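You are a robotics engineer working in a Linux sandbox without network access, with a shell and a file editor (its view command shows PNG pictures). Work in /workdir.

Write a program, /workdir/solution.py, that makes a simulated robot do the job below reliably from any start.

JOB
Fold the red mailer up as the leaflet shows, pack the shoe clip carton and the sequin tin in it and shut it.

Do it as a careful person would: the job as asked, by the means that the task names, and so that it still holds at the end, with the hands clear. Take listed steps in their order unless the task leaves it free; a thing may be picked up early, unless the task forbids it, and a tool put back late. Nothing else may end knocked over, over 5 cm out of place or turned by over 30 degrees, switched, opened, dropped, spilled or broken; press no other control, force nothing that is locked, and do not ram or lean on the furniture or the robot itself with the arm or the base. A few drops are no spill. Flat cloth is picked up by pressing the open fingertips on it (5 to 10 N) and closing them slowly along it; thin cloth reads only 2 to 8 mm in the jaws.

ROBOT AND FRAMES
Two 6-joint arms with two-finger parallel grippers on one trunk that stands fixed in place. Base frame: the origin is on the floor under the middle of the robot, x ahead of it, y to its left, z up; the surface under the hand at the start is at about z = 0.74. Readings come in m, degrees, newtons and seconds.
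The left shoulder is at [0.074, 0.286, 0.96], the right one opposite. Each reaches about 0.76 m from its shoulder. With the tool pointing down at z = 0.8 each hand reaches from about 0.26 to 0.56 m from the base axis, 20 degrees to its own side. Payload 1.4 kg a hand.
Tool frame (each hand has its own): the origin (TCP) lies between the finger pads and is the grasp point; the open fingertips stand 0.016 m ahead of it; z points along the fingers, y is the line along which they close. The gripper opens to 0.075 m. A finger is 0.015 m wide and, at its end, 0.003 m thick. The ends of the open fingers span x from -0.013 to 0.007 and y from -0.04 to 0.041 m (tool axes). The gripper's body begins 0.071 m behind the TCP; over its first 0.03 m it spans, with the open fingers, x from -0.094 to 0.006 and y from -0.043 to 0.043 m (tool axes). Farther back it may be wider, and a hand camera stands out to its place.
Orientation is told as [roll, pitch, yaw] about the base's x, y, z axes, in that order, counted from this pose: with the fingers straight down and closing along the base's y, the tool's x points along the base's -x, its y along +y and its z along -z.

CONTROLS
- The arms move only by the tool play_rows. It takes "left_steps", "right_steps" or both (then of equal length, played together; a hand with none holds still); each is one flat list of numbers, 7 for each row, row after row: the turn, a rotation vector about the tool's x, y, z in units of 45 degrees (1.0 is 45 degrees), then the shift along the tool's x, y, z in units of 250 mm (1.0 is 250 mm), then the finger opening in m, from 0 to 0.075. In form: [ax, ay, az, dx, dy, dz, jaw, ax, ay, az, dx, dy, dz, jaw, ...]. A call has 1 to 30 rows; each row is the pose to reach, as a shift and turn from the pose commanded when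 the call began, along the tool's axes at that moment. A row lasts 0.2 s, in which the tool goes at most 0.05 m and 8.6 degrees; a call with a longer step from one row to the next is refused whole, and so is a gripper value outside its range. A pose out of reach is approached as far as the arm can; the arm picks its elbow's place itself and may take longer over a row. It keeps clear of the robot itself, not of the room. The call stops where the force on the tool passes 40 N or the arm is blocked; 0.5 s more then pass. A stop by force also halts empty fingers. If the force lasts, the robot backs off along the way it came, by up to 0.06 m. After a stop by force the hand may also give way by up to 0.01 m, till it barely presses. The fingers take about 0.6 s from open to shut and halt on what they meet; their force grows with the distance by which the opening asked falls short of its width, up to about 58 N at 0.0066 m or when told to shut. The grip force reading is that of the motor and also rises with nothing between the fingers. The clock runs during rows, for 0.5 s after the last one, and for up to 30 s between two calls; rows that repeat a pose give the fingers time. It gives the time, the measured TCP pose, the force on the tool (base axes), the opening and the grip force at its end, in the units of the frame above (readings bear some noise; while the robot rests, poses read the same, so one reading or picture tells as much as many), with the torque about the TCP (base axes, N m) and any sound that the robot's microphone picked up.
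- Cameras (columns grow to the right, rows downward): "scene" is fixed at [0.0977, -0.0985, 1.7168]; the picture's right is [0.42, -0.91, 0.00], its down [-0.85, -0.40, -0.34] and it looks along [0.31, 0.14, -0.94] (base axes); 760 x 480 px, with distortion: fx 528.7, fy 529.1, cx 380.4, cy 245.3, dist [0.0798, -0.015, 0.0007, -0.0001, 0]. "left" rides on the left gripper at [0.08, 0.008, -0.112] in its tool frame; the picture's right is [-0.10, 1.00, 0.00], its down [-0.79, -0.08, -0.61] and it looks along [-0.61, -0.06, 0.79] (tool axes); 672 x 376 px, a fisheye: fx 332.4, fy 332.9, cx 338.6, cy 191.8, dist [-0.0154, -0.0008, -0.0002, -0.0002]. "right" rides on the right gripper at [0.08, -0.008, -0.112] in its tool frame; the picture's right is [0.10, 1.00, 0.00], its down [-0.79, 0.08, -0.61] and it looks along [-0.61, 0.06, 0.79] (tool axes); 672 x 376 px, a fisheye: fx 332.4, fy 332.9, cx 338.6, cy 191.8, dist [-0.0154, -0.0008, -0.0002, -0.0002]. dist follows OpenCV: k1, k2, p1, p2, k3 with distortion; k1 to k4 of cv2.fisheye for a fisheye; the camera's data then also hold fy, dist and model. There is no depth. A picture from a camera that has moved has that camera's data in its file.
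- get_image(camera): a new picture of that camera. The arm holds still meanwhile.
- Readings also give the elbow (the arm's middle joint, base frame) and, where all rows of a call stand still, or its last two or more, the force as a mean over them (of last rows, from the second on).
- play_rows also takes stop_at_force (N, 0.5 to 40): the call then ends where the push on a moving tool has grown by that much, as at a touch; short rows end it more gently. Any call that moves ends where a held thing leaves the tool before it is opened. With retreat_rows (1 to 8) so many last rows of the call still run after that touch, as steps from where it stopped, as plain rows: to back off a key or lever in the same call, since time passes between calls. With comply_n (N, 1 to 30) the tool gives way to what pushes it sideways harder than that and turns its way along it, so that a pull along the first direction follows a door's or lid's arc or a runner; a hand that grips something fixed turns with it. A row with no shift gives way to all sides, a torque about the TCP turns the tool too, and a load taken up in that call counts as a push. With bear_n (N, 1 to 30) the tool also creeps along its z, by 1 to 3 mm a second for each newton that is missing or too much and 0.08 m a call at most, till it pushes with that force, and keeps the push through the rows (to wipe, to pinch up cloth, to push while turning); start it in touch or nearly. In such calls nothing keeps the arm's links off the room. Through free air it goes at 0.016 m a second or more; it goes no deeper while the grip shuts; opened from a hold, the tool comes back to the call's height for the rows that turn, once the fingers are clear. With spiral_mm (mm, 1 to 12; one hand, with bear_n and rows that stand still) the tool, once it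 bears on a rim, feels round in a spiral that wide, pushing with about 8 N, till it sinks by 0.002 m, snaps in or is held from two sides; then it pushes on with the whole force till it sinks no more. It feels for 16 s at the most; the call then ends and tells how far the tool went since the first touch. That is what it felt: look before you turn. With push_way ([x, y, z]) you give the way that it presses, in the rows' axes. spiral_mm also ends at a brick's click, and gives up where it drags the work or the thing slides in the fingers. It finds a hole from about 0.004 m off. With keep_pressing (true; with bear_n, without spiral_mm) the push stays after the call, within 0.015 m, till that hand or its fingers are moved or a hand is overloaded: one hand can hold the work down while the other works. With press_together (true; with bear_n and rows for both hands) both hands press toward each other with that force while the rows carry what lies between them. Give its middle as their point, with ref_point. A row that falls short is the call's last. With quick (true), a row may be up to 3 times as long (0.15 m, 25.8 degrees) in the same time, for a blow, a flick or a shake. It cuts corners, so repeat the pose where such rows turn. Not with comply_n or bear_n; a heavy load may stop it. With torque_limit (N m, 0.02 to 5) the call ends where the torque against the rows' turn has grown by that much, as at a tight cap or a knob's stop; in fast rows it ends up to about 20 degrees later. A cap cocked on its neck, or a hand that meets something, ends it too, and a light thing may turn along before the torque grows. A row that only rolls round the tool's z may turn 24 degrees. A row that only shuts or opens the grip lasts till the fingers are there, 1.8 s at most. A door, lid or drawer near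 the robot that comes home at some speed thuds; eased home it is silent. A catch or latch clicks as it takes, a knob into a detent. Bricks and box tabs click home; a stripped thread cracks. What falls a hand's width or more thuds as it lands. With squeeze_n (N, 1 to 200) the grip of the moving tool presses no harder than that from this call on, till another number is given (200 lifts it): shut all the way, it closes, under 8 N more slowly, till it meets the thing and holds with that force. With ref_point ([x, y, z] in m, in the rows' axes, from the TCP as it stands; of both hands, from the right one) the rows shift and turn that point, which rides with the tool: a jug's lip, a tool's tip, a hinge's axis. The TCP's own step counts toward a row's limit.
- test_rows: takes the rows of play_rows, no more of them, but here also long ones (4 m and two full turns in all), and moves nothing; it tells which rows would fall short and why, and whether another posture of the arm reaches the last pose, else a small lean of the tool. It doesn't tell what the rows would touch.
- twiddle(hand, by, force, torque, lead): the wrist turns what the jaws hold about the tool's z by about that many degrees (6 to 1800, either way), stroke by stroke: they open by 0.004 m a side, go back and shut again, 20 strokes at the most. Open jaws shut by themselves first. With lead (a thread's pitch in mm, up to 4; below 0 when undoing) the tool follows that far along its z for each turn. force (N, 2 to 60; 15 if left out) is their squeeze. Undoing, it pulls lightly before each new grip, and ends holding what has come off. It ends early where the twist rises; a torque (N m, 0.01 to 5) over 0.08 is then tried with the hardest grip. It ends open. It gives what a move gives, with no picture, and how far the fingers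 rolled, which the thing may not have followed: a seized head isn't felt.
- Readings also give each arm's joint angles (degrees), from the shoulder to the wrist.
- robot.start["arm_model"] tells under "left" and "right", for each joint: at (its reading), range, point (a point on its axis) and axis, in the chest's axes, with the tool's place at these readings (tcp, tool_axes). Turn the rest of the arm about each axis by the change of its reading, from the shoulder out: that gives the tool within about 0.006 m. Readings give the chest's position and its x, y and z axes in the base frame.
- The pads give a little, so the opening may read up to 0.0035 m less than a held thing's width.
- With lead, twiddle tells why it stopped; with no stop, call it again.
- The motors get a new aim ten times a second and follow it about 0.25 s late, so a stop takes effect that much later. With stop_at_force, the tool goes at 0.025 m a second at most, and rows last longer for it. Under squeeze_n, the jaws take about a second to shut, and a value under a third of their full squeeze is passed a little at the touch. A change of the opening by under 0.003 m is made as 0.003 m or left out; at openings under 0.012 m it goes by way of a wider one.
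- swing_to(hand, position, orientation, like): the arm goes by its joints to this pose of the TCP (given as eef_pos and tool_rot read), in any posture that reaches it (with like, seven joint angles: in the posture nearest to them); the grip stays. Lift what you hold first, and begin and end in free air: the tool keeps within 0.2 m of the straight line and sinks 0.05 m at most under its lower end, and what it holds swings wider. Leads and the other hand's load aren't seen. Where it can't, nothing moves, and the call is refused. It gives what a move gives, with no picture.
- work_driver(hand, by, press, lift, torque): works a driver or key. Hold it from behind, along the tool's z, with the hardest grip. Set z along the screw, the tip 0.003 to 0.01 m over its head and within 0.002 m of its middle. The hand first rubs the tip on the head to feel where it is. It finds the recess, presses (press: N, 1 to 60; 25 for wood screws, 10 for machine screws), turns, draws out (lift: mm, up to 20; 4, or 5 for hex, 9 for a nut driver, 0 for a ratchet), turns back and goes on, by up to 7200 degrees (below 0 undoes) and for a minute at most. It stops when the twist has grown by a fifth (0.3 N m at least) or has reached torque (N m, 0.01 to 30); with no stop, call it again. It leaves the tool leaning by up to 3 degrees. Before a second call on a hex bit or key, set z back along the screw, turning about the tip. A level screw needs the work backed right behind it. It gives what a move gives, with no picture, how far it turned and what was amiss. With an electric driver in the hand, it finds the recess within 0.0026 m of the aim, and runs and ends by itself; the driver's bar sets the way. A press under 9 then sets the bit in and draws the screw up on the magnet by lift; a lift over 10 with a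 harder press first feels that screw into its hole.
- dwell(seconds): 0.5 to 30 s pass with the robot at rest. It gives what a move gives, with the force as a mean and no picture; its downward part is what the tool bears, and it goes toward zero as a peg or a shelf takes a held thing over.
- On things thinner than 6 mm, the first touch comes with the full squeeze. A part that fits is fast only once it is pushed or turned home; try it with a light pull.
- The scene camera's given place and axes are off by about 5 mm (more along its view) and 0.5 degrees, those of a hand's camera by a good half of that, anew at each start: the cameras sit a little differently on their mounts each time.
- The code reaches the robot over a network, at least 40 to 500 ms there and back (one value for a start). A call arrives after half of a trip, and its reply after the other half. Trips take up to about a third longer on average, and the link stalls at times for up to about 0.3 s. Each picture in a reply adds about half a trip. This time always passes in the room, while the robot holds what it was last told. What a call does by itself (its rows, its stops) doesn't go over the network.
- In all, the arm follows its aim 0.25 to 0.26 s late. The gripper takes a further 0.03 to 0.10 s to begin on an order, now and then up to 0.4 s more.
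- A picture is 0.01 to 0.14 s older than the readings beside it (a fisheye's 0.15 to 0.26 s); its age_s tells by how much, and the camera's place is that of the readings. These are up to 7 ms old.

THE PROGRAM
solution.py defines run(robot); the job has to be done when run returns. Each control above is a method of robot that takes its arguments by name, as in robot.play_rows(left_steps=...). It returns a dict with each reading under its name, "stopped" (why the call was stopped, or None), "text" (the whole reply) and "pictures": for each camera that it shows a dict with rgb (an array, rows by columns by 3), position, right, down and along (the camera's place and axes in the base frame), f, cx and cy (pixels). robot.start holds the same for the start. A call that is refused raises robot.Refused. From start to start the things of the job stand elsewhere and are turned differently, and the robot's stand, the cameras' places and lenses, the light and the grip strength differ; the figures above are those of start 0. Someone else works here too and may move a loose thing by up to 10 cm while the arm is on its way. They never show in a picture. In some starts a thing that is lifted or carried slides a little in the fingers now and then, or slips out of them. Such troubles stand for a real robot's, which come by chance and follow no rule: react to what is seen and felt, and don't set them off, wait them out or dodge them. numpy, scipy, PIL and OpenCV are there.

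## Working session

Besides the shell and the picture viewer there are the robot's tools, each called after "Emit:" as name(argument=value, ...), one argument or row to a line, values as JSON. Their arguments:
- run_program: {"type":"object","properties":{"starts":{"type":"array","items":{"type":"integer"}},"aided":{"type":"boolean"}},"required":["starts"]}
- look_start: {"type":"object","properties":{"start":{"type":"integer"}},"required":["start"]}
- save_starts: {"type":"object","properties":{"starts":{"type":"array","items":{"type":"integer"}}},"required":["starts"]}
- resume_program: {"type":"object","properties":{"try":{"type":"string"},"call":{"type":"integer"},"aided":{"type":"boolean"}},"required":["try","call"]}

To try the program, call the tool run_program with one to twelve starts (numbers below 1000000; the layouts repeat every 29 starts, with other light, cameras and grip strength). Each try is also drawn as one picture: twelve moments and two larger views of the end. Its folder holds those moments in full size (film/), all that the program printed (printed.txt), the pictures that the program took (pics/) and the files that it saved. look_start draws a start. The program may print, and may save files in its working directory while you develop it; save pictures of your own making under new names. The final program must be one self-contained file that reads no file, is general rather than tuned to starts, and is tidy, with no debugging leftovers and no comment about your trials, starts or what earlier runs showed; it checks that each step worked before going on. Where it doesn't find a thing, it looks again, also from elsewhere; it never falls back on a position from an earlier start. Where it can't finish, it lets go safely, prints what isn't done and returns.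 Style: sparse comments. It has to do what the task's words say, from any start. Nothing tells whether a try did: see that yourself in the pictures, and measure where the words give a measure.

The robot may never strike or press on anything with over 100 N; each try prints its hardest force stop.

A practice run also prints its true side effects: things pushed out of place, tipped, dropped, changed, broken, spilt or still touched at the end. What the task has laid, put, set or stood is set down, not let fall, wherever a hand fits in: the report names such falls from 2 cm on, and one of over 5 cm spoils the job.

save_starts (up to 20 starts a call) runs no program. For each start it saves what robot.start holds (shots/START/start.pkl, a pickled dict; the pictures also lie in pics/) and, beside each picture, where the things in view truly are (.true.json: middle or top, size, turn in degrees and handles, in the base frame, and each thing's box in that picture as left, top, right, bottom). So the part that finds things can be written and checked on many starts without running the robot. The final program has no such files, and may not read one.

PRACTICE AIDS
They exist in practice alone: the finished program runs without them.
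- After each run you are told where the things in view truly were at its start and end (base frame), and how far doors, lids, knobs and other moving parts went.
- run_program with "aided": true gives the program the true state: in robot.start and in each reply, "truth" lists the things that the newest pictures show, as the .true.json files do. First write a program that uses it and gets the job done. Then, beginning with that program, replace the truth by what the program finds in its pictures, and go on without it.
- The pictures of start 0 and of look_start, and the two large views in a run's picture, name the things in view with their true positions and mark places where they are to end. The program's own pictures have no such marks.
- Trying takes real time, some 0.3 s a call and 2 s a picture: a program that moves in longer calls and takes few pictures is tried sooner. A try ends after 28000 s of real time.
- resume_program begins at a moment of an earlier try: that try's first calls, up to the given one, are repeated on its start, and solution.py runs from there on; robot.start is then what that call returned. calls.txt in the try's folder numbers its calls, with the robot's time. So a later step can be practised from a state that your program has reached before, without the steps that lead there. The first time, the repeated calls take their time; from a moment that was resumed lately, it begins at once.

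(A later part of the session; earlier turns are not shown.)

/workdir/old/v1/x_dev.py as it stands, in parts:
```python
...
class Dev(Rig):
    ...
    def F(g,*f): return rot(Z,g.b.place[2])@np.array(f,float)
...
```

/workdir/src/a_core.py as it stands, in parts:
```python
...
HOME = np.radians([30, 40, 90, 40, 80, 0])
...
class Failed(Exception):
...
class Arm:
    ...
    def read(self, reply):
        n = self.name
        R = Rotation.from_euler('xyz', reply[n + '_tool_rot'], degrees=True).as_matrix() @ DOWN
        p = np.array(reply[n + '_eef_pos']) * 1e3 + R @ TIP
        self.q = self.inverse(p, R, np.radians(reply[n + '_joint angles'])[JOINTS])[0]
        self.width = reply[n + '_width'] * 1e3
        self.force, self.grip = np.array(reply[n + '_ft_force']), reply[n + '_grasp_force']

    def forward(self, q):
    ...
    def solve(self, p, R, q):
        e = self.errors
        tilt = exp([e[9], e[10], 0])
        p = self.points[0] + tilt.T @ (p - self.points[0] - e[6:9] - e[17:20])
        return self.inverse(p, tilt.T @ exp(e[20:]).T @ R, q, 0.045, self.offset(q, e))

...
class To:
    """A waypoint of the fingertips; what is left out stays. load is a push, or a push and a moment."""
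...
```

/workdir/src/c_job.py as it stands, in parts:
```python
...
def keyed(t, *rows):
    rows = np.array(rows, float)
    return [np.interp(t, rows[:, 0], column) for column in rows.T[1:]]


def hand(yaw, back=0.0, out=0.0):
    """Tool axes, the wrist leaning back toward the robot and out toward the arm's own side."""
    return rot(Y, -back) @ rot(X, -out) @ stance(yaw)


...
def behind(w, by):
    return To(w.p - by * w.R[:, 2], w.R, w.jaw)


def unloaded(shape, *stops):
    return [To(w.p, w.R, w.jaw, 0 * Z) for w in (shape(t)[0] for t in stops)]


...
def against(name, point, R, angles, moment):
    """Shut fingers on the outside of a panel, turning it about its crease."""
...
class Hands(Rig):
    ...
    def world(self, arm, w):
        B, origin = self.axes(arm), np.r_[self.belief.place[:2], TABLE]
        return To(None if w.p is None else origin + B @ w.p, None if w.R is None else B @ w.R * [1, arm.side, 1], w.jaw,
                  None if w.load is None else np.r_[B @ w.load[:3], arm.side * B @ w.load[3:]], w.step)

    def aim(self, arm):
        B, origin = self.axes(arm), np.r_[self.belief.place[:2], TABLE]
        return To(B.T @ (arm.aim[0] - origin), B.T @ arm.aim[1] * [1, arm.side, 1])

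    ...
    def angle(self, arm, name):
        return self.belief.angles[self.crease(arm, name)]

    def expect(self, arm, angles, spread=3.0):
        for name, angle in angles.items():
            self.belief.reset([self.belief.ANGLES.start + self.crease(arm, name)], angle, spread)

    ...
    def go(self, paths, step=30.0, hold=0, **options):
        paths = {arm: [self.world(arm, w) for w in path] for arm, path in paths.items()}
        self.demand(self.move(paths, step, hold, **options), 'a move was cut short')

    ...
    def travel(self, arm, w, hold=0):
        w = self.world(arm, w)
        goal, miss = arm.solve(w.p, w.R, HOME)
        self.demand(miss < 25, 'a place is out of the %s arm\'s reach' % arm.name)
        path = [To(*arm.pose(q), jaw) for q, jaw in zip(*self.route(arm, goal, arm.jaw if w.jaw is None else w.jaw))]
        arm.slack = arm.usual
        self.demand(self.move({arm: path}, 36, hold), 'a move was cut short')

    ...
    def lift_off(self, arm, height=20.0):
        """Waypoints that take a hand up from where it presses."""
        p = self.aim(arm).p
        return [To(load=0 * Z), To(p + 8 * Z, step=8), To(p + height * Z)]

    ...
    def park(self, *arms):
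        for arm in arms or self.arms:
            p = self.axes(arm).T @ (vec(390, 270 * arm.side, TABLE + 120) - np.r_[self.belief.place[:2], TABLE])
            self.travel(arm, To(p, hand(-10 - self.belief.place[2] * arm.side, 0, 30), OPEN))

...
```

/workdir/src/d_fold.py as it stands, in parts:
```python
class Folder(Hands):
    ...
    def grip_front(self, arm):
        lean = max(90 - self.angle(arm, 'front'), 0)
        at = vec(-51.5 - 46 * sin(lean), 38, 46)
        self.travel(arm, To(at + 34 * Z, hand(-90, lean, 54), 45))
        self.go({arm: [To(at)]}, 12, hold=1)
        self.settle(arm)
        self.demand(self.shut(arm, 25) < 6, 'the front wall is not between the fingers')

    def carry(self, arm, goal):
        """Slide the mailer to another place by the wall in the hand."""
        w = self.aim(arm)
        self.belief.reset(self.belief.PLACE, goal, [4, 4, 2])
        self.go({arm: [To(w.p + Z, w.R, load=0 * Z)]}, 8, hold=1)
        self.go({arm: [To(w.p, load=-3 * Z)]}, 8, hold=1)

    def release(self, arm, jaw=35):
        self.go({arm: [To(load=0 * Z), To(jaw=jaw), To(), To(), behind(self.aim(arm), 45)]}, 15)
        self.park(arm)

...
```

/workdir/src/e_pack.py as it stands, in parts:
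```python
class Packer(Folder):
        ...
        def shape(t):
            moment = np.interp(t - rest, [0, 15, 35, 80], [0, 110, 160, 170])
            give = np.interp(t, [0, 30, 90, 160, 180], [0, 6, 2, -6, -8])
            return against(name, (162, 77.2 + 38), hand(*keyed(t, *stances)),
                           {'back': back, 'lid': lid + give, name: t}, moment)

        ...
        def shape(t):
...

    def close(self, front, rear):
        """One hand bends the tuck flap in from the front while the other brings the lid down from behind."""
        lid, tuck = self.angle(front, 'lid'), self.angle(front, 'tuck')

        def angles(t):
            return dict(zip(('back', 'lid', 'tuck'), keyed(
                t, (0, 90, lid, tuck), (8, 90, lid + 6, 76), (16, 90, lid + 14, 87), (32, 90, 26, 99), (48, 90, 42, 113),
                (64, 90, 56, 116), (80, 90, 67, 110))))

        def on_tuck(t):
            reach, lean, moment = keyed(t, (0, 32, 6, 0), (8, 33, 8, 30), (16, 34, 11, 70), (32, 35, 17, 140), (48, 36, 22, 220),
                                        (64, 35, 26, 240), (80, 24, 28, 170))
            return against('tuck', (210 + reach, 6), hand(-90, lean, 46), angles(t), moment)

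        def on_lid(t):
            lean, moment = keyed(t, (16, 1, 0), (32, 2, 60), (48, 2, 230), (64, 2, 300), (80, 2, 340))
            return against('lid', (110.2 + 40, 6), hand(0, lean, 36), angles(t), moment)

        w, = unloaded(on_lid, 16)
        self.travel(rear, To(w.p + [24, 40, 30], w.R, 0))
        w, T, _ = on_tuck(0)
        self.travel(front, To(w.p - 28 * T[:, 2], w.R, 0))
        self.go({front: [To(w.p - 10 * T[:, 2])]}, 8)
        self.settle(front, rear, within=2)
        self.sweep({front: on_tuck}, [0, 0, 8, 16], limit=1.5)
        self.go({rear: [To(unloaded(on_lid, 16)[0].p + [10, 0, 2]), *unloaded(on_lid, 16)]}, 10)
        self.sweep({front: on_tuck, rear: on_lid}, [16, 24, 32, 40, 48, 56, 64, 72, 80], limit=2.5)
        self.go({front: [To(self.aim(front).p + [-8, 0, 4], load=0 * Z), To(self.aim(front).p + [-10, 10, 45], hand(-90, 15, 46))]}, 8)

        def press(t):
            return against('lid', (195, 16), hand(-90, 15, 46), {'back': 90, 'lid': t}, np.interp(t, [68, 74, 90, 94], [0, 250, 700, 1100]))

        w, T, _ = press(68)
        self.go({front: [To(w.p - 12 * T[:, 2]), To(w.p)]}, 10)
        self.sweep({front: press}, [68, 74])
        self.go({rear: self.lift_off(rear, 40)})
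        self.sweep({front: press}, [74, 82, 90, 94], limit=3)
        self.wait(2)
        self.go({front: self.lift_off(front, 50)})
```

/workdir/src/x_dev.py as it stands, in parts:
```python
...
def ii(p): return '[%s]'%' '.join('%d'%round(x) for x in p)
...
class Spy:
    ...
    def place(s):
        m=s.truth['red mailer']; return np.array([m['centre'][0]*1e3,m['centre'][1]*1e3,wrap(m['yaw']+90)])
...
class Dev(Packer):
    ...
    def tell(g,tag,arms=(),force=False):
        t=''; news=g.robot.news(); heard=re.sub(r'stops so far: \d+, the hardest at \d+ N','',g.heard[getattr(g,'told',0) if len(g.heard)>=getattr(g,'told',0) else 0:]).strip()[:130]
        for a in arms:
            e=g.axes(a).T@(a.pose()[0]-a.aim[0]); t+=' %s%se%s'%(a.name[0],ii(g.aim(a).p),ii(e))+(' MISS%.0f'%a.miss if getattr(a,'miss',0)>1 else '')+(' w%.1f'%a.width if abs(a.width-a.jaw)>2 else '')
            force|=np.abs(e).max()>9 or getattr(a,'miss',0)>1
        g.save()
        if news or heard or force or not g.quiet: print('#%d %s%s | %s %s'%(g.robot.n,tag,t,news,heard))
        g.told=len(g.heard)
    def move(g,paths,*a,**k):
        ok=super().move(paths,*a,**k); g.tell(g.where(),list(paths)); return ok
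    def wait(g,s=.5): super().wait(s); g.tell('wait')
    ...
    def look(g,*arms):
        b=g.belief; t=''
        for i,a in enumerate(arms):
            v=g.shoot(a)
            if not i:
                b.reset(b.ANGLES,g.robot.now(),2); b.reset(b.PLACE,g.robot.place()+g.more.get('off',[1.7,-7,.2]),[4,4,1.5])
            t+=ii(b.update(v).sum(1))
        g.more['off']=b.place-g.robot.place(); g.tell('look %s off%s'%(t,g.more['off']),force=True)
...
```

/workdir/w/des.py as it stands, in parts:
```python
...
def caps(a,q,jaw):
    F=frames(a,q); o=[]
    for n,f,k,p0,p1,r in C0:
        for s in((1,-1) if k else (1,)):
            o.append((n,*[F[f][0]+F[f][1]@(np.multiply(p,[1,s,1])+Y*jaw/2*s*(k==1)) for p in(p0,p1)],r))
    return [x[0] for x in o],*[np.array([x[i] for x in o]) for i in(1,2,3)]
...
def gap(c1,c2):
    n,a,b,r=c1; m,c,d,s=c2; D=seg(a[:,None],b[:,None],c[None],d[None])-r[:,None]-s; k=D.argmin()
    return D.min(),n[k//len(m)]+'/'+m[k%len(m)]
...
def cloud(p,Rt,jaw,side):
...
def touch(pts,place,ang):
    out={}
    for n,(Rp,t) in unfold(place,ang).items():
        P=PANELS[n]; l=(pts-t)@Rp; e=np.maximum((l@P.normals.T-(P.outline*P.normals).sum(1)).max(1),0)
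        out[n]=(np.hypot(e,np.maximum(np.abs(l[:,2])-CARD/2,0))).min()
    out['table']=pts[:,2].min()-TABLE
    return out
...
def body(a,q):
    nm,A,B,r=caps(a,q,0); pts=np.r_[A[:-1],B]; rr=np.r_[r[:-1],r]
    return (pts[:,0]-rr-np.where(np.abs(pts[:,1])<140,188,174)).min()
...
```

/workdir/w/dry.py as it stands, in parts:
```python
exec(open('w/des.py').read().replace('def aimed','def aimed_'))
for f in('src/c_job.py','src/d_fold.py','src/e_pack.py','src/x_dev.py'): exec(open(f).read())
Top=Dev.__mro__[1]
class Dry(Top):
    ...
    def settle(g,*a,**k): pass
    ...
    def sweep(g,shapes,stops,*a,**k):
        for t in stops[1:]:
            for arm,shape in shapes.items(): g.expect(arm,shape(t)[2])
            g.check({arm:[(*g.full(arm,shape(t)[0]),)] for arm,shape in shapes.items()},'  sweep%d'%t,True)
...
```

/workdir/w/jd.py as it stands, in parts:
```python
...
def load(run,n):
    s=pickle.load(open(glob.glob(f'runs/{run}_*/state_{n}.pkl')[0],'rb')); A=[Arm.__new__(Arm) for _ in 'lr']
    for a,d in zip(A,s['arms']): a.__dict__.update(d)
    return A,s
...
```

```bash
cd /workdir; python - <<'E'
s=open('src/x_dev.py').read()
s=s.replace("        g.told=len(g.heard)\n","        g.told=len(g.heard)\n        if hasattr(g,'watch') and np.abs(g.robot.place()-g.watch[0]).max()>g.watch[1]: del g.watch; raise Failed('box moved')\n")
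open('src/x_dev.py','w').write(s)
E
cat > w/e48.py <<'E'
def run(robot):
    g=Dev(robot); L,R=g.arms
    g.quiet=False; g.watch=g.robot.place(),16
    try: g.close(L,R)
    except Failed as e: print(e); return
    g.wait(5); g.park(); g.look(R,L,None)
E
./mk w/e48.py 071 492
```

```text
(no output)
```

Emit:
resume_program(
  try="runs/071_start9",
  call=492,
  aided=true,
)

```text
start 9: the program ran to its end; ended at 1149 s after 10 calls; force stops 0; side effects: none; picture: runs/073_start9/film.png
truly, at the start (base frame, m): red mailer middle [0.381, 0.036, 0.741], turned -85.0 degrees; shoe clip carton middle [0.395, -0.337, 0.748], turned -159.0 degrees; red mailer inside top [0.385, 0.037, 0.743], turned -85.0 degrees; sequin tin middle [0.462, 0.338, 0.748], turned -87.0 degrees; red mailer right front ear middle [0.311, -0.078, 0.741], turned to -0.0 degrees (shut 90.0, open 0.0); red mailer right outer wall middle [0.391, -0.081, 0.741], turned to -0.0 degrees (shut 90.0, open 0.0); red mailer right wall top middle [0.394, -0.114, 0.741], turned to -0.0 degrees (shut 90.0, open 0.0); red mailer front wall middle [0.301, 0.029, 0.741], turned to 0.0 degrees (shut 90.0, open 0.0); red mailer right inner wall middle [0.397, -0.146, 0.741], turned to -0.0 degrees (shut 90.0, open 0.0); red mailer right back ear middle [0.47, -0.064, 0.741], turned to 0.0 degrees (shut 90.0, open 0.0); red mailer left front ear middle [0.293, 0.137, 0.741], turned to -0.0 degrees (shut 90.0, open 0.0); red mailer left outer wall middle [0.371, 0.154, 0.741], turned to -0.0 degrees (shut 90.0, open 0.0); red mailer left wall top middle [0.368, 0.187, 0.741], turned to -0.0 degrees (shut 90.0, open 0.0); red mailer left inner wall middle [0.365, 0.219, 0.741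], turned to -0.0 degrees (shut 90.0, open 0.0); red mailer back wall middle [0.462, 0.043, 0.741], turned to -0.0 degrees (shut 90.0, open 0.0); red mailer left back ear middle [0.451, 0.15, 0.741], turned to 0.0 degrees (shut 90.0, open 0.0)
truly, at the end (base frame, m): red mailer middle [0.389, 0.024, 0.741], turned -108.0 degrees; shoe clip carton middle [0.4, 0.022, 0.751], turned -117.0 degrees; red mailer inside top [0.393, 0.023, 0.743], turned -108.0 degrees; sequin tin middle [0.393, 0.022, 0.768], turned 167.0 degrees; red mailer tuck flap middle [0.406, 0.018, 0.909], turned to 65.8 degrees (shut 90.0, open 0.0); red mailer lid middle [0.433, 0.009, 0.85], turned to 3.1 degrees (shut 90.0, open 0.0); red mailer right lid wing middle [0.389, -0.056, 0.849], turned to 92.2 degrees (shut 90.0, open 0.0); red mailer back wall middle [0.437, 0.008, 0.771], turned to 91.3 degrees (shut 90.0, open 0.0); red mailer right wall top middle [0.362, -0.057, 0.801], turned to 81.4 degrees (shut 90.0, open 0.0); red mailer right inner wall middle [0.363, -0.053, 0.773], turned to 97.8 degrees (shut 90.0, open 0.0); red mailer left lid wing middle [0.436, 0.086, 0.849], turned to 99.6 degrees (shut 90.0, open 0.0); red mailer right outer wall middle [0.361, -0.06, 0.771], turned to 89.6 degrees (shut 90.0, open 0.0); red mailer front wall middle [0.34, 0.04, 0.771], turned to 90.7 degrees (shut 90.0, open 0.0); red mailer left wall top middle [0.415, 0.105, 0.801], turned to 80.3 degrees (shut 90.0, open 0.0); red mailer left inner wall middle [0.414, 0.101, 0.773], turned to 98.9 degrees (shut 90.0, open 0.0); red mailer left outer wall middle [0.417, 0.108, 0.771], turned to 89.6 degrees (shut 90.0, open 0.0)
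truly, parts that move: red mailer right front ear turns from 90 (shut) to 0 (open) degrees: -0 at the start, -0 to -0 on the way, -0 at the end; red mailer right outer wall turns from 90 (shut) to 0 (open) degrees: -0 at the start, -0 to 89.6 on the way, 89.6 at the end; red mailer right wall top turns from 90 (shut) to 0 (open) degrees: -0 at the start, -0 to 81.4 on the way, 81.4 at the end; red mailer front wall turns from 90 (shut) to 0 (open) degrees: 0 at the start, 0 to 91.2 on the way, 90.7 at the end; red mailer right inner wall turns from 90 (shut) to 0 (open) degrees: -0 at the start, -0 to 97.9 on the way, 97.8 at the end; red mailer right back ear turns from 90 (shut) to 0 (open) degrees: 0 at the start, 0 to 0 on the way, 0 at the end; red mailer left front ear turns from 90 (shut) to 0 (open) degrees: -0 at the start, -0 to -0 on the way, -0 at the end; red mailer left outer wall turns from 90 (shut) to 0 (open) degrees: -0 at the start, -0 to 89.6 on the way, 89.6 at the end
#493 travel r[74 46 130]e[-11 1 -23] | fr91 ba91 tu57 lfe89 lbe89 lo90 lt80 li99 lw100 rfe89 rbe89 ro90 rt81 ri98 rw92 box[438 9 -1 0] 
#494 travel l[46 7 205]e[-2 2 -4] |  box[427 10 -6 0] 
#495 close l[37 6 192]e[-2 2 -1] |  
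#496 settle l[37 6 192]e[2 -1 -1] r[74 46 130]e[-3 0 4] |  box[423 10 -8 0] 
#497 settle l[37 6 192]e[0 1 -1] r[74 46 130]e[-2 1 13] |  
#498 settle r[74 46 130]e[0 1 1] |  
#499 sweep l[31 6 183]e[-4 2 -2] |  
#500 sweep l[12 6 171]e[1 -1 3] | lid3 tu64 
#501 sweep l[-5 6 157]e[4 -2 6] | lid10 tu79 
#502 close r[50 6 101]e[12 3 4] | lid3 tu66 box[390 23 -17 0] 
box moved
```

```bash
cd /workdir; ls runs/073_start9/film; tail -12 runs/073_start9/calls.txt | cut -c1-200
```

```text
00_1123s.png
01_1123s.png
02_1123s.png
03_1123s.png
04_1123s.png
05_1123s.png
06_1149s.png
07_1149s.png
08_1149s.png
09_1149s.png
10_1149s.png
11_1149s.png
491 1123.4 s get_image
492 1124.2 s get_image
493 1131.9 s play_rows
494 1136.5 s play_rows
495 1138.1 s play_rows
496 1139.5 s play_rows
497 1140.8 s play_rows
498 1142.0 s play_rows
499 1143.2 s play_rows
500 1144.9 s play_rows
501 1146.6 s play_rows
502 1148.8 s play_rows
```

View /workdir/runs/073_start9/film.png

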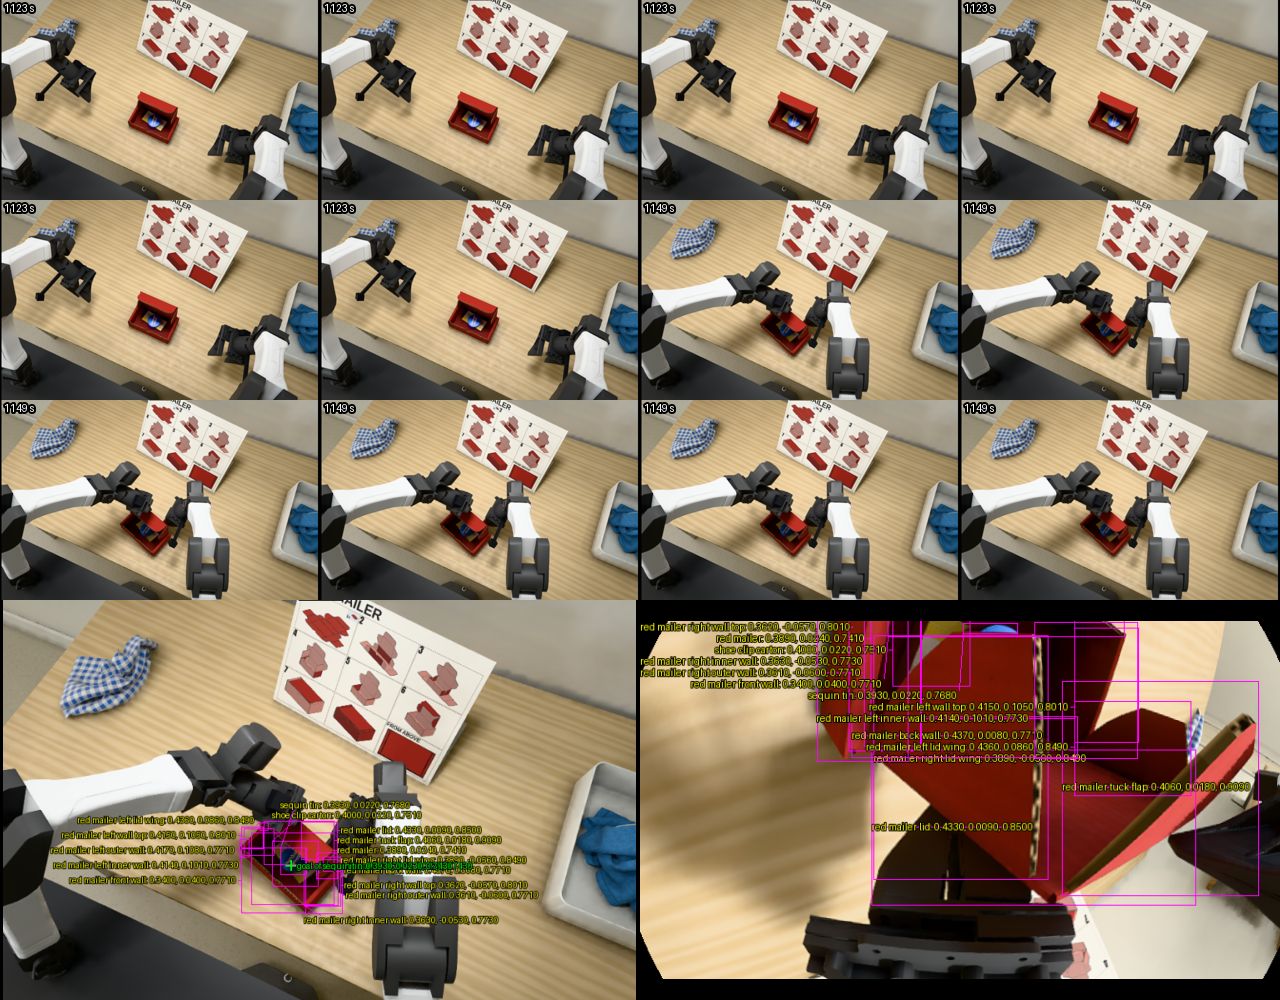

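```bash
cd /workdir; python - <<'E'
s=open('src/e_pack.py').read()
s=s[:s.index('    def close(')]+'''    def close(self, front, rear):
        """One hand bends the tuck flap in from the front while the other brings the lid down from behind."""
        lid, tuck = self.angle(front, 'lid'), self.angle(front, 'tuck')

        def angles(t):
            return dict(zip(('back', 'lid', 'tuck'), keyed(
                t, (0, 90, lid, tuck), (8, 90, lid + 5, 76), (16, 90, lid + 12, 87), (32, 90, 25, 99), (48, 90, 42, 113),
                (64, 90, 56, 116), (80, 90, 67, 110))))

        def on_tuck(t):
            reach, lean, moment = keyed(t, (0, 32, 6, 0), (8, 33, 8, 30), (16, 34, 12, 70), (32, 35, 20, 140), (48, 36, 28, 220),
                                        (64, 35, 32, 240), (80, 24, 34, 170))
            return against('tuck', (210 + reach, 6), hand(-90, lean, 30), angles(t), moment)

        def on_lid(t):
            reach, lean, moment = keyed(t, (16, 56, -20, 0), (32, 48, -14, 60), (48, 42, -8, 230), (64, 42, -4, 300), (80, 42, -4, 340))
            return against('lid', (110.2 + reach, 6), hand(0, lean, 24), angles(t), moment)

        w, = unloaded(on_lid, 16)
        self.travel(rear, To(w.p + [36, 10, 15], w.R, 0))
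        w, T, _ = on_tuck(0)
        self.travel(front, To(w.p - 28 * T[:, 2], w.R, 0))
        self.go({front: [To(w.p - 10 * T[:, 2])], rear: [To(unloaded(on_lid, 16)[0].p + 22 * X)]}, 8)
        self.settle(front, rear, within=2)
        self.sweep({front: on_tuck}, [0, 0, 8, 16], limit=1.5)
        self.go({rear: unloaded(on_lid, 16)}, 8)
        self.sweep({front: on_tuck, rear: on_lid}, [16, 24, 32, 40, 48, 56, 64, 72, 80], limit=2.5)
        self.go({front: [To(self.aim(front).p + [-8, 0, 4], load=0 * Z), To(self.aim(front).p + [-10, 8, 45], hand(-90, 22, 30))]}, 8)

        def press(t):
            return against('lid', (195, 14), hand(-90, 22, 30), {'back': 90, 'lid': t}, np.interp(t, [68, 74, 90, 94], [0, 250, 700, 1100]))

        w, T, _ = press(68)
        self.go({front: [To(w.p - 12 * T[:, 2]), To(w.p)]}, 10)
        self.sweep({front: press}, [68, 74])
        self.go({rear: self.lift_off(rear, 30)})
        self.sweep({front: press}, [74, 82, 90, 94], limit=3)
        self.wait(2)
        self.go({front: self.lift_off(front, 50)})
'''
open('src/e_pack.py','w').write(s)
E
cat > w/d24.py <<'E'
exec(open('w/dry.py').read())
A=dict(fr=89,ba=89,lfe=89,lbe=89,rfe=89,rbe=89,lo=90,lt=90,li=90,ro=90,rt=90,ri=90)
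for p in (425,-5,35),(410,-5,45):
  print(p); g=Dry((435,10,0),lw=100,rw=95,tu=60,**A); g.grip_front(R); g.carry(R,p); g.release(R); g.close(R,L); g.park()
E
python w/d24.py
```

```text
(425, -5, 35)
grip_front:94 r rt7@[-52 38 46] ri8@[-52 38 46]
carry:102 r fr0@[-49 3 46] tip-fr0@[-49 3 46] J3(6)@[-52 38 47] rt8@[-52 38 47]
carry:103 r J3(6) fr0 rt7 ri7 tip-fr0
release:106 r J3(6)@[-52 38 46] fr0@[-52 38 46] rt7@[-52 38 46] ri7@[-52 38 46] tip-fr0@[-52 38 46] MISS-8@[-53 74 73]
close:101 r J10(4)@[36 6 197] ext18@[36 6 197] gap22slope/cam@[32 6 189]
close:101 l gap22cam/slope@[69 6 116]
  sweep0 r ext35 gap20slope/cam
  sweep8 r gap20slope/cam
  sweep16 r gap23rackA/cam
close:104 l gap17cam/rackC@[47 6 116] tip-lid0@[47 6 116]
  sweep24 r gap16rackC/cam
  sweep24 l gap16cam/rackC
  sweep32 r gap15rackA/cam
  sweep32 l gap15cam/rackA
  sweep40 r gap13rackA/cam
  sweep40 l gap13cam/rackA
  sweep48 r gap12rackA/cam
  sweep48 l gap12cam/rackA
  sweep56 r gap11rackA/cam
  sweep56 l gap11cam/rackA
  sweep64 r gap11rackA/cam
  sweep64 l gap11cam/rackA
  sweep72 r gap12rackA/cam
  sweep72 l gap12cam/rackA
  sweep80 r gap13rackA/cam
  sweep80 l gap13cam/rackA
close:106 r gap16rackA/cam@[-56 9 93]
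close:112 r gap15rackC/cam@[-25 14 97] tip-lid0@[-25 14 97]
  sweep74 r gap15rackC/cam
close:114 l gap15cam/rackC@[15 6 81]
close:117 r tip-lid0@[-33 14 59] gap16rackC/cam@[-33 14 109]
(410, -5, 45)
grip_front:94 r rt7@[-52 38 46] ri8@[-52 38 46]
carry:102 r fr0@[-38 3 46] tip-fr0@[-38 3 46] J3(6)@[-50 32 47] MISS-14@[-52 38 47] rt8@[-52 38 47]
carry:103 r MISS-14 J3(6) fr0 rt7 ri7 tip-fr0
release:106 r MISS-21@[-53 74 73] J3(6)@[-52 38 46] fr0@[-52 38 46] rt7@[-52 38 46] ri7@[-52 38 46] tip-fr0@[-52 38 46]
close:101 r J6(4)@[35 6 197] ext19@[35 6 197] gap23slope/cam@[32 6 189]
close:101 l gap23cam/slope@[69 6 116]
  sweep0 r J11(4) ext31 gap20slope/cam
  sweep8 r gap21slope/cam
  sweep16 r gap21rackA/cam
close:104 l gap16cam/rackC@[47 6 116] tip-lid0@[47 6 116]
  sweep24 r J14(6) gap15rackC/cam
  sweep24 l gap15cam/rackC
  sweep32 r J13(6) gap14rackA/cam
  sweep32 l gap14cam/rackA
  sweep40 r J12(6) gap13rackA/cam
  sweep40 l gap13cam/rackA
  sweep48 r J11(6) gap13rackA/cam
  sweep48 l gap13cam/rackA
  sweep56 r J11(6) gap12rackA/cam
  sweep56 l gap12cam/rackA
  sweep64 r J11(6) gap13rackA/cam
  sweep64 l gap13cam/rackA
  sweep72 r J10(6) gap14rackA/cam
  sweep72 l gap14cam/rackA
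  sweep80 r J10(6) gap15rackA/cam
  sweep80 l gap15cam/rackA
close:106 r J10(6)@[-57 14 120] gap16rackA/cam@[-56 9 93]
close:112 r J11(6)@[-45 14 116] gap16slope/fing@[-21 14 108] tip-lid0@[-25 14 97]
  sweep74 r J11(6) gap17fing/fing
close:114 l gap17fing/slope@[15 6 89]
  sweep82 r J11(6)
  sweep90 r J11(6)
  sweep94 r J11(6)
close:117 r J11(6)@[-33 14 59] tip-lid0@[-33 14 59] gap19rackC/cam@[-33 14 109]
```

```bash
cd /workdir; cat > w/d25.py <<'E'
exec(open('w/dry.py').read())
import itertools
A=dict(fr=89,ba=89,lfe=89,lbe=89,rfe=89,rbe=89,lo=90,lt=90,li=90,ro=90,rt=90,ri=90)
S=[(0,60),(12,87),(42,113),(67,110)]
def ev(g,a,w,lid,tu):
    g.expect(a,{'lid':lid,'tuck':tu}); w=g.world(a,w); q,m=a.solve(w.p,w.R,HOME)
    mar=np.degrees(np.minimum(q-a.limits[:,0],a.limits[:,1]-q)).min(); wr=a.forward(q)[3]
    ext=np.linalg.norm(wr[2]-wr[1])+np.linalg.norm(wr[3]-wr[2])-np.linalg.norm(wr[3]-wr[1])
    c=cloud(w.p,w.R,0,a.side); far=(w.p-c)@w.R[:,2]; cl=min(touch(c[far>60],g.belief.place,g.belief.angles).values(),default=40); cl2=min(touch(c[far>22],g.belief.place,g.belief.angles).values(),default=40)
    return np.array([mar-99*(m>1),ext,body(a,q),cl,cl2]),caps(a,q,0)
need=np.array([18,60,25,18,6])
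for place in (415,-5,25),(400,-5,25),(420,0,0):
    g=Dry(place,lw=100,rw=95,tu=60,**A); F=[];B=[]
    for yaw,out,l0,l1 in itertools.product((-90,-75,-60),(25,35,45),(8,18),(24,32)):
        r=[ev(g,R,against('tuck',(210+r_,6),hand(yaw,l0+(l1-l0)*f,out),{'back':90,'lid':l,'tuck':t},0)[0],l,t) for (l,t),f,r_ in zip(S,(0,.2,.8,1),(32,34,36,24))]
        m=np.min([x[0] for x in r],0); F.append(((m/need).min(),(yaw,out,l0,l1),m,[x[1] for x in r]))
    for yaw,out,l0,l1 in itertools.product((20,0,-20,-70,-90,-110),(15,30,45),(-10,-20,-30),(-5,-18)):
        r=[ev(g,L,(lambda w:To(w.p+d*X,w.R))(against('lid',(110+r_,6),hand(yaw,l0+(l1-l0)*f,out),{'back':90,'lid':max(l,12),'tuck':t},0)[0]),l,t) for (l,t),f,r_,d in zip(S,(0,0,.8,1),(52,52,42,42),(22,0,0,0))]
        m=np.min([x[0] for x in r],0); B.append(((m/need).min(),(yaw,out,l0,l1),m,[x[1] for x in r]))
    F.sort(key=lambda x:-x[0]); B.sort(key=lambda x:-x[0]); out=[]
    for f in F[:8]:
        for b in B[:25]:
            gp=min(gap(x,y)[0] for x,y in zip(f[3],b[3])); out.append((min(f[0],b[0],gp/28),f[1],ii(f[2]),b[1],ii(b[2]),round(gp)))
    print(place)
    for o in sorted(out,reverse=True)[:6]: print('  %.2f'%o[0],*o[1:])
E
time python w/d25.py
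```

```text
(415, -5, 25)
  1.29 (-60, 25, 18, 32) [42 85 39 31 12] (-20, 45, -30, -5) [38 98 97 23 10] 43
  1.29 (-60, 25, 18, 32) [42 85 39 31 12] (-20, 45, -30, -18) [38 98 112 23 10] 43
  1.29 (-60, 25, 18, 24) [44 85 65 29 11] (-20, 45, -30, -18) [38 98 112 23 10] 43
  1.29 (-75, 35, 18, 32) [38 100 49 25 9] (-20, 45, -30, -5) [38 98 97 23 10] 43
  1.29 (-75, 35, 18, 32) [38 100 49 25 9] (-20, 45, -30, -18) [38 98 112 23 10] 43
  1.29 (-75, 25, 18, 24) [46 95 56 29 8] (-20, 45, -30, -5) [38 98 97 23 10] 41
(400, -5, 25)
  1.29 (-60, 25, 18, 24) [46 96 50 29 11] (-20, 45, -30, -18) [38 113 97 23 10] 43
  1.29 (-75, 35, 18, 32) [35 112 35 25 9] (-20, 45, -30, -5) [38 113 82 23 10] 43
  1.29 (-75, 35, 18, 32) [35 112 35 25 9] (-20, 45, -30, -18) [38 113 97 23 10] 43
  1.29 (-75, 25, 18, 24) [45 106 41 29 8] (-20, 45, -30, -5) [38 113 82 23 10] 41
  1.29 (-75, 25, 18, 24) [45 106 41 29 8] (-20, 45, -30, -18) [38 113 97 23 10] 41
  1.29 (-60, 35, 18, 32) [38 102 45 23 10] (-20, 45, -30, -5) [38 113 82 23 10] 43
(420, 0, 0)
  0.60 (-60, 35, 18, 24) [44 127 37 21 9] (-20, 45, -10, -5) [38 36 150 14 4] 42
  0.60 (-60, 35, 18, 24) [44 127 37 21 9] (-20, 45, -10, -18) [38 36 168 14 4] 42
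  0.60 (-60, 35, 8, 24) [44 93 37 21 9] (-20, 45, -10, -5) [38 36 150 14 4] 39
  0.60 (-60, 35, 8, 24) [44 93 37 21 9] (-20, 45, -10, -18) [38 36 168 14 4] 39
  0.60 (-60, 25, 18, 24) [52 103 38 29 11] (-20, 45, -10, -5) [38 36 150 14 4] 39
  0.60 (-60, 25, 18, 24) [52 103 38 29 11] (-20, 45, -10, -18) [38 36 168 14 4] 39
real	0m14.850s
user	0m14.900s
sys	0m0.039s
```

```bash
cd /workdir; python - <<'E'
s=open('src/e_pack.py').read()
s=s.replace("(0, 32, 6, 0), (8, 33, 8, 30), (16, 34, 12, 70), (32, 35, 20, 140), (48, 36, 28, 220)","(0, 32, 18, 0), (8, 33, 18, 30), (16, 34, 20, 70), (32, 35, 24, 140), (48, 36, 28, 220)")
s=s.replace("(64, 35, 32, 240), (80, 24, 34, 170)","(64, 35, 31, 240), (80, 24, 32, 170)")
s=s.replace("hand(-90, lean, 30), angles(t)","hand(-68, lean, 30), angles(t)").replace("hand(-90, 22, 30)","hand(-68, 24, 30)")
s=s.replace("(16, 56, -20, 0), (32, 48, -14, 60), (48, 42, -8, 230), (64, 42, -4, 300), (80, 42, -4, 340)","(16, 52, -30, 0), (32, 47, -24, 60), (48, 42, -18, 230), (64, 42, -14, 300), (80, 42, -14, 340)")
s=s.replace("hand(0, lean, 24), angles(t)","hand(-20, lean, 45), angles(t)")
open('src/e_pack.py','w').write(s)
E
sed -i 's/(425,-5,35),(410,-5,45)/(412,0,25),/' w/d24.py; python w/d24.py
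cat > w/e48.py <<'E'
def run(robot):
    g=Dev(robot); L,R=g.arms
    g.grip_front(R); g.carry(R,(412,-7,26)); g.release(R); g.look(R,L)
    g.quiet=False; g.watch=g.robot.place(),16
    try: g.close(R,L)
    except Failed as e: print(e); return
    g.wait(5); g.park(); g.look(R,L,None)
E
./mk w/e48.py 071 492
```

```text
(412, 0, 25)
grip_front:94 r rt7@[-52 38 46] ri8@[-52 38 46]
carry:102 r fr0@[-45 25 46] tip-fr0@[-42 19 46] rt8@[-52 38 47]
carry:103 r fr0 rt7 ri7 tip-fr0
release:106 r fr0@[-52 38 46] rt7@[-52 38 46] ri7@[-52 38 46] tip-fr0@[-52 38 46] J12(6)@[-53 74 73]
close:104 l tip-lid0@[48 6 112]
close:112 r tip-lid0@[-25 14 98]
close:114 l gap24fing/slope@[15 6 89]
close:117 r tip-lid0@[-33 14 59]
```

Emit:
resume_program(
  try="runs/071_start9",
  call=492,
  aided=true,
)

```text
start 9: the program ran to its end; ended at 1218 s after 45 calls; force stops 0; side effects: none; picture: runs/074_start9/film.png
truly, at the start (base frame, m): red mailer middle [0.381, 0.036, 0.741], turned -85.0 degrees; shoe clip carton middle [0.395, -0.337, 0.748], turned -159.0 degrees; red mailer inside top [0.385, 0.037, 0.743], turned -85.0 degrees; sequin tin middle [0.462, 0.338, 0.748], turned -87.0 degrees; red mailer right front ear middle [0.311, -0.078, 0.741], turned to -0.0 degrees (shut 90.0, open 0.0); red mailer right outer wall middle [0.391, -0.081, 0.741], turned to -0.0 degrees (shut 90.0, open 0.0); red mailer right wall top middle [0.394, -0.114, 0.741], turned to -0.0 degrees (shut 90.0, open 0.0); red mailer front wall middle [0.301, 0.029, 0.741], turned to 0.0 degrees (shut 90.0, open 0.0); red mailer right inner wall middle [0.397, -0.146, 0.741], turned to -0.0 degrees (shut 90.0, open 0.0); red mailer right back ear middle [0.47,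 -0.064, 0.741], turned to 0.0 degrees (shut 90.0, open 0.0); red mailer left front ear middle [0.293, 0.137, 0.741], turned to -0.0 degrees (shut 90.0, open 0.0); red mailer left outer wall middle [0.371, 0.154, 0.741], turned to -0.0 degrees (shut 90.0, open 0.0); red mailer left wall top middle [0.368, 0.187, 0.741], turned to -0.0 degrees (shut 90.0, open 0.0); red mailer left inner wall middle [0.365, 0.219, 0.741], turned to -0.0 degrees (shut 90.0, open 0.0); red mailer back wall middle [0.462, 0.043, 0.741], turned to -0.0 degrees (shut 90.0, open 0.0); red mailer left back ear middle [0.451, 0.15, 0.741], turned to 0.0 degrees (shut 90.0, open 0.0)
truly, at the end (base frame, m): red mailer right wall top middle [0.458, -0.068, 0.801], turned to 81.5 degrees (shut 90.0, open 0.0); red mailer left wall top middle [0.362, 0.073, 0.801], turned to 80.3 degrees (shut 90.0, open 0.0); red mailer right outer wall middle [0.459, -0.071, 0.771], turned to 89.6 degrees (shut 90.0, open 0.0); red mailer left outer wall middle [0.36, 0.076, 0.771], turned to 89.6 degrees (shut 90.0, open 0.0); red mailer right inner wall middle [0.455, -0.065, 0.773], turned to 97.8 degrees (shut 90.0, open 0.0); red mailer left inner wall middle [0.364, 0.07, 0.773], turned to 98.9 degrees (shut 90.0, open 0.0); red mailer front wall middle [0.367, -0.027, 0.771], turned to 89.2 degrees (shut 90.0, open 0.0); red mailer tuck flap middle [0.369, -0.025, 0.77], turned to 88.1 degrees (shut 90.0, open 0.0); red mailer back wall middle [0.452, 0.031, 0.771], turned to 91.2 degrees (shut 90.0, open 0.0); red mailer lid middle [0.41, 0.003, 0.798], turned to 91.5 degrees (shut 90.0, open 0.0); napkin middle [0.64, 0.611, 0.756], its own corners [[0.776, 0.61, 0.741], [0.677, 0.57, 0.742], [0.55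, 0.672, 0.741], [0.656, 0.733, 0.741]], 31% lying open; laundry tub middle [0.67, -0.592, 0.785], turned 0.0 degrees; blue t-shirt middle [0.68, -0.595, 0.776], its own corners (two of the hem, then the upper outer ends) [[0.675, -0.516, 0.745], [0.683, -0.588, 0.745], [0.581, -0.644, 0.745], [0.756, -0.54, 0.745]], the middle of its top edge [0.657, -0.679, 0.749], 20% lying open
truly, parts that move: red mailer right front ear turns from 90 (shut) to 0 (open) degrees: -0 at the start, -0 to -0 on the way, -0 at the end; red mailer right outer wall turns from 90 (shut) to 0 (open) degrees: -0 at the start, -0 to 89.6 on the way, 89.6 at the end; red mailer right wall top turns from 90 (shut) to 0 (open) degrees: -0 at the start, -0 to 81.5 on the way, 81.5 at the end; red mailer front wall turns from 90 (shut) to 0 (open) degrees: 0 at the start, 0 to 91.2 on the way, 89.2 at the end; red mailer right inner wall turns from 90 (shut) to 0 (open) degrees: -0 at the start, -0 to 97.9 on the way, 97.8 at the end; red mailer right back ear turns from 90 (shut) to 0 (open) degrees: 0 at the start, 0 to 0 on the way, 0 at the end; red mailer left front ear turns from 90 (shut) to 0 (open) degrees: -0 at the start, -0 to -0 on the way, -0 at the end; red mailer left outer wall turns from 90 (shut) to 0 (open) degrees: -0 at the start, -0 to 89.6 on the way, 89.6 at the end
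#493 travel r[-52 38 80]e[-2 1 -3] | fr91 ba91 tu57 lfe89 lbe89 lo90 lt80 li99 lw100 rfe89 rbe89 ro90 rt81 ri98 rw92 box[438 9 -1 0] 
#501 carry r[-51 38 47]e[1 0 -1] w2.8 |  box[411 -1 25 0] 
#506 look [171 177][116 136] off[ 1.2 -6.6 -0.4] |  
#507 travel l[85 16 127]e[-2 1 -2] |  
#508 travel r[45 6 206]e[-2 1 -9] w2.8 |  
#509 close r[36 6 191]e[-2 2 -1] l[71 6 112]e[-1 1 -1] |  
#510 settle r[36 6 191]e[1 0 1] |  
#511 sweep r[30 6 183]e[0 2 -1] |  
#512 sweep r[13 6 171]e[2 -1 1] | lid5 tu70 
#513 sweep r[-1 6 158]e[-1 -1 -1] | lid15 tu82 
#514 close l[49 6 112]e[-1 2 -1] |  
#515 sweep r[-13 6 147]e[3 -1 2] l[43 6 109]e[-1 1 0] | lid19 tu91 
#516 sweep r[-22 6 135]e[6 -1 4] l[38 6 106]e[0 0 1] | lid25 tu100 
#517 sweep r[-30 6 119]e[3 0 2] l[33 6 101]e[-4 1 0] | lid36 tu108 
#518 sweep r[-34 6 103]e[2 1 2] l[28 6 96]e[-5 3 -3] | lid47 tu116 
#519 sweep r[-38 6 93]e[4 2 3] l[24 6 92]e[-3 2 -2] | lid53 tu114 box[414 -1 28 0] 
#520 sweep r[-40 6 82]e[7 5 0] l[20 6 89]e[2 2 -4] | lid63 tu107 box[421 4 33 0] 
#521 sweep r[-43 6 79]e[8 5 0] l[17 6 85]e[3 2 -5] | lid67 tu105 
#522 sweep r[-46 6 75]e[9 2 5] l[15 6 81]e[4 2 -5] | lid71 tu104 
#523 close r[-56 14 120]e[1 -1 0] | fr90 lid83 tu96 box[409 1 34 0] 
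#524 close r[-25 14 98]e[-1 0 -1] |  
#525 sweep r[-28 14 89]e[-14 2 -14] |  
#526 close l[15 6 111]e[1 -2 2] |  
#527 sweep r[-32 14 78]e[-12 2 -12] | lid90 tu90 
#528 sweep r[-33 14 65]e[-9 2 -3] | lid92 tu88 
#529 sweep r[-33 14 59]e[-8 2 3] |  
#530 wait |  
#531 close r[-33 14 109]e[6 -3 7] |  
#532 wait |  
#533 travel l[101 260 120]e[-2 0 -1] |  
#534 travel r[-131 228 120]e[-1 1 -4] |  
#537 look [102 108][120 135][193 206] off[ 1.7 -5.5  0. ] |
```

```bash
cd /workdir; cat w/mont.py; ls runs/074_start9/pics; python - <<'E'
import cv2,glob
f=sorted(glob.glob('runs/074_start9/pics/*.png'))[-3:]
im=[cv2.imread(x) for x in f]
im=[cv2.resize(i,(672,376)) if i.shape[0]!=376 else i for i in im]
import numpy as np
cv2.imwrite('w/m0.png',np.hstack([im[0],im[2]]))
E
```

```text
import sys,cv2,glob,numpy as np
# mont.py run idx...  : crops of film frames
run=glob.glob('runs/%s_*'%sys.argv[1])[0]; fs=sorted(glob.glob(run+'/film/*'))
ims=[cv2.imread(fs[int(i)]) for i in sys.argv[2:]]; print([f.split('/')[-1] for f in fs],ims[0].shape)
h=min(i.shape[0] for i in ims); ims=[cv2.resize(i,(i.shape[1]*h//i.shape[0],h)) for i in ims]
if len(ims)%2 and len(ims)>1: ims.append(ims[0]*0)
im=np.vstack([np.hstack(ims[i:i+2]) for i in range(0,len(ims),2)]); cv2.imwrite('w/m0.png',im)
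575_left.json
575_left.png
588_right.json
588_right.png
589_left.json
589_left.png
619_right.json
619_right.png
620_left.json
620_left.png
621_scene.json
621_scene.png
```

View /workdir/w/m0.png

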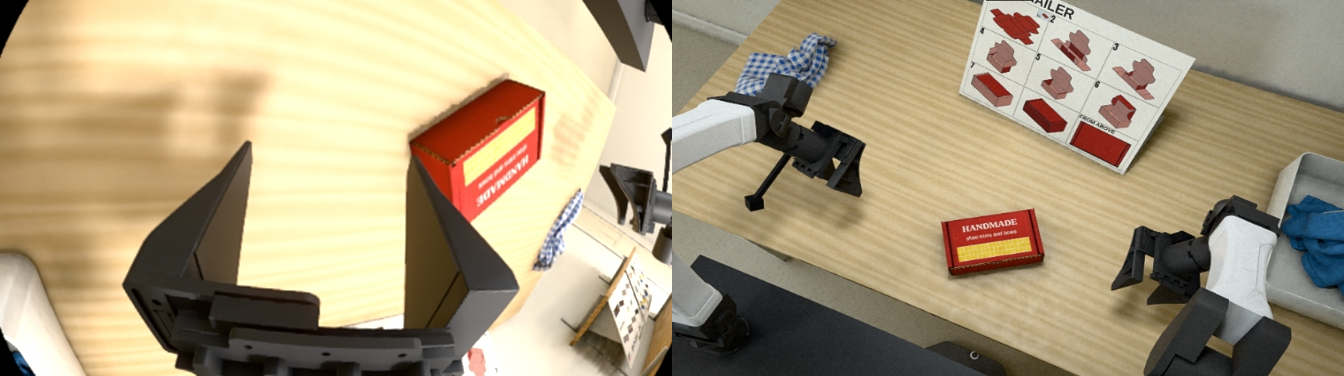

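```bash
cd /workdir; grep -n -i "click\|pinch" runs/065_start9/printed.txt | cut -c1-220; grep -l -i "click" runs/*/printed.txt; grep -h " lt[0-9]\| rt[0-9]" runs/066_start9/printed.txt runs/067_start9/printed.txt| cut -c1-200 | head; grep -h -i "click" runs/06[0-4]*/printed.txt | cut -c1-200 | tail -22
```

```text
27:#342 pinch_side r[-12 80 12]e[-5 -6 2] | rt98 ri59 
29:#345 pinch_side r[-37 80 69]e[3 -1 1] | rt78 ri102 
31:#351 click_side r[-4 82 62]e[-1 -2 0] |  heard: click
runs/064_start9/printed.txt
runs/065_start9/printed.txt
#358 travel r[-16 358 51]e[0 2 -1] | fr89 ba89 lfe89 lbe89 lo90 lt80 li99 rfe89 rbe89 ro90 rt80 ri99 box[428 20 -3 0] 
#425 travel l[8 125 128]e[-1 0 -1] w20.8 | fr90 ba89 lfe89 lbe89 lo90 lt80 li99 lw85 rfe89 rbe89 ro90 rt81 ri98 box[417 5 -1 0] 
#293 run l[-5 85 62]e[-6 3 -6] | fr88 ba88 box[427 12 -1 3] heard: click
heard: click
```

```bash
cd /workdir; python - <<'E'
import pickle
s=pickle.load(open('runs/074_start9/state_537.pkl','rb'))
for k in ('red mailer','red mailer left wall top','red mailer left inner wall','red mailer lid','sequin tin','shoe clip carton','red mailer inside top'):
    print(s['truth'].get(k))
print(list(s['truth']))
E
sed -n 1,60p runs/065_start9/printed.txt | cut -c1-170 | tail -42
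```

```text
{'name': 'red mailer', 'centre': [0.41, 0.002, 0.741], 'size': [0.176, 0.103, 0.003], 'yaw': -56.0, 'tilt': 0, 'foot_top_z': [0.74, 0.743]}
{'name': 'red mailer left wall top', 'centre': [0.362, 0.073, 0.801], 'moves': 'turns', 'axis': [0.83, 0.56, 0.0], 'pivot': [0.36, 0.076, 0.8], 'now': 80.3, 'shut_open': [90.0, 0.0]}
{'name': 'red mailer left inner wall', 'centre': [0.364, 0.07, 0.773], 'handles': [[0.364, 0.069, 0.752]], 'moves': 'turns', 'axis': [0.83, 0.56, 0.0], 'pivot': [0.364, 0.07, 0.802], 'now': 98.9, 'shut_open': [90.0, 0.0]}
{'name': 'red mailer lid', 'centre': [0.41, 0.003, 0.798], 'moves': 'turns', 'axis': [0.56, -0.83, 0.0], 'pivot': [0.451, 0.031, 0.8], 'now': 91.5, 'shut_open': [90.0, 0.0]}
{'name': 'sequin tin', 'centre': [0.412, 0.005, 0.768], 'size': [0.053, 0.053, 0.017], 'yaw': -141.0, 'tilt': 0, 'foot_top_z': [0.76, 0.777]}
{'name': 'shoe clip carton', 'centre': [0.416, 0.011, 0.751], 'size': [0.095, 0.048, 0.017], 'yaw': -64.0, 'tilt': 0, 'foot_top_z': [0.743, 0.76]}
None
['red mailer', 'shoe clip carton', 'red mailer inside', 'sequin tin', 'red mailer right front ear', 'red mailer right outer wall', 'red mailer right wall top', 'red mailer front wall', 'red mailer right inner wall', 'red mailer right back ear', 'red mailer left front ear', 'red mailer left outer wall', 'red mailer left wall top', 'red mailer left inner wall', 'red mailer back wall', 'red mailer left back ear', 'red mailer right lid wing', 'red mailer left lid wing', 'red mailer lid', 'red mailer tuck flap', 'blue t-shirt', 'laundry tub', 'napkin', 'mailer leaflet']
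#294 run l[-5 85 92]e[6 0 4] | fr88 ba88 lfe89 lbe89 lo90 lt80 li99 rfe73 rbe78 box[427 12 -1 0] 
#296 look [176 186] off[ 0.5 -5.4 -0.1] |  
#299 look [184 189] off[ 2.7 -8.2 -0.5] |  
#305 prise r[-28 173 3]e[-1 4 0] w70.7 |  box[427 10 -1 0] 
#306 prise r[-28 173 9]e[0 4 0] w70.4 | rt5 ri6 
#307 prise r[-28 172 13]e[-1 5 1] w64.5 | rt9 ri11 
#308 prise r[-28 171 16]e[-1 6 0] w58.6 | rt6 ri20 
#309 prise r[-28 170 18]e[-2 5 1] w58.3 | ri28 
#310 prise r[-28 168 21]e[-2 4 0] w57.7 | rfe103 ri36 
#311 wait | rfe94 rt0 ri40 
#312 let_go r[-36 154 51]e[2 -1 1] | rfe78 ri17 box[425 19 -3 0] 
#314 look [194 204] off[ 2.4 -8.5 -0.3] |  
#321 sweep r[-18 171 66]e[2 0 1] | ro13 rt6 ri26 
#322 sweep r[-18 143 98]e[1 -1 1] | ro32 rt11 ri34 
#323 sweep r[-18 103 118]e[-4 -2 0] | rfe86 rbe85 ro59 ri33 
#324 sweep r[-18 67 121]e[-1 0 2] | rfe88 rbe88 ro79 rt8 ri30 
#325 raise_side r[-18 197 90]e[2 1 -1] | rfe82 rbe82 ro36 rt1 ri19 
#327 look [123 134] off[ 2.9 -7.8 -0.2] |  
#334 sweep r[-13 153 68]e[0 -1 2] | rfe86 rbe85 ro57 
#335 sweep r[-12 124 77]e[-4 -1 -1] | rfe88 rbe88 ro73 rt3 ri22 
#336 sweep r[-12 93 78]e[2 2 -1] | rfe89 rbe89 ro89 
#337 sweep r[-12 78 74]e[1 3 -3] | rt16 ri40 
#338 sweep r[-13 73 68]e[-1 -1 -2] | rt35 ri44 
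#339 sweep r[-15 69 60]e[0 0 -1] | rt49 ri48 
#340 sweep r[-18 72 42]e[-2 1 -5] | ro87 rt87 ri50 
#341 sweep r[-18 82 25]e[-4 -4 -1] w22.0 | ro89 rt96 ri65 
#342 pinch_side r[-12 80 12]e[-5 -6 2] | rt98 ri59 
#343 shut r[-12 80 12]e[-3 2 1] w9.0 | rt73 ri107 box[428 20 -3 0] 
#345 pinch_side r[-37 80 69]e[3 -1 1] | rt78 ri102 
#349 settle r[-4 82 70]e[-1 0 0] | rt79 ri100 
#351 click_side r[-4 82 62]e[-1 -2 0] |  heard: click
#356 look [151 165] off[ 3.  -9.8  0. ] |  
#357 look [206 224] off[ 1.4 -7.2  0.2] |  
```

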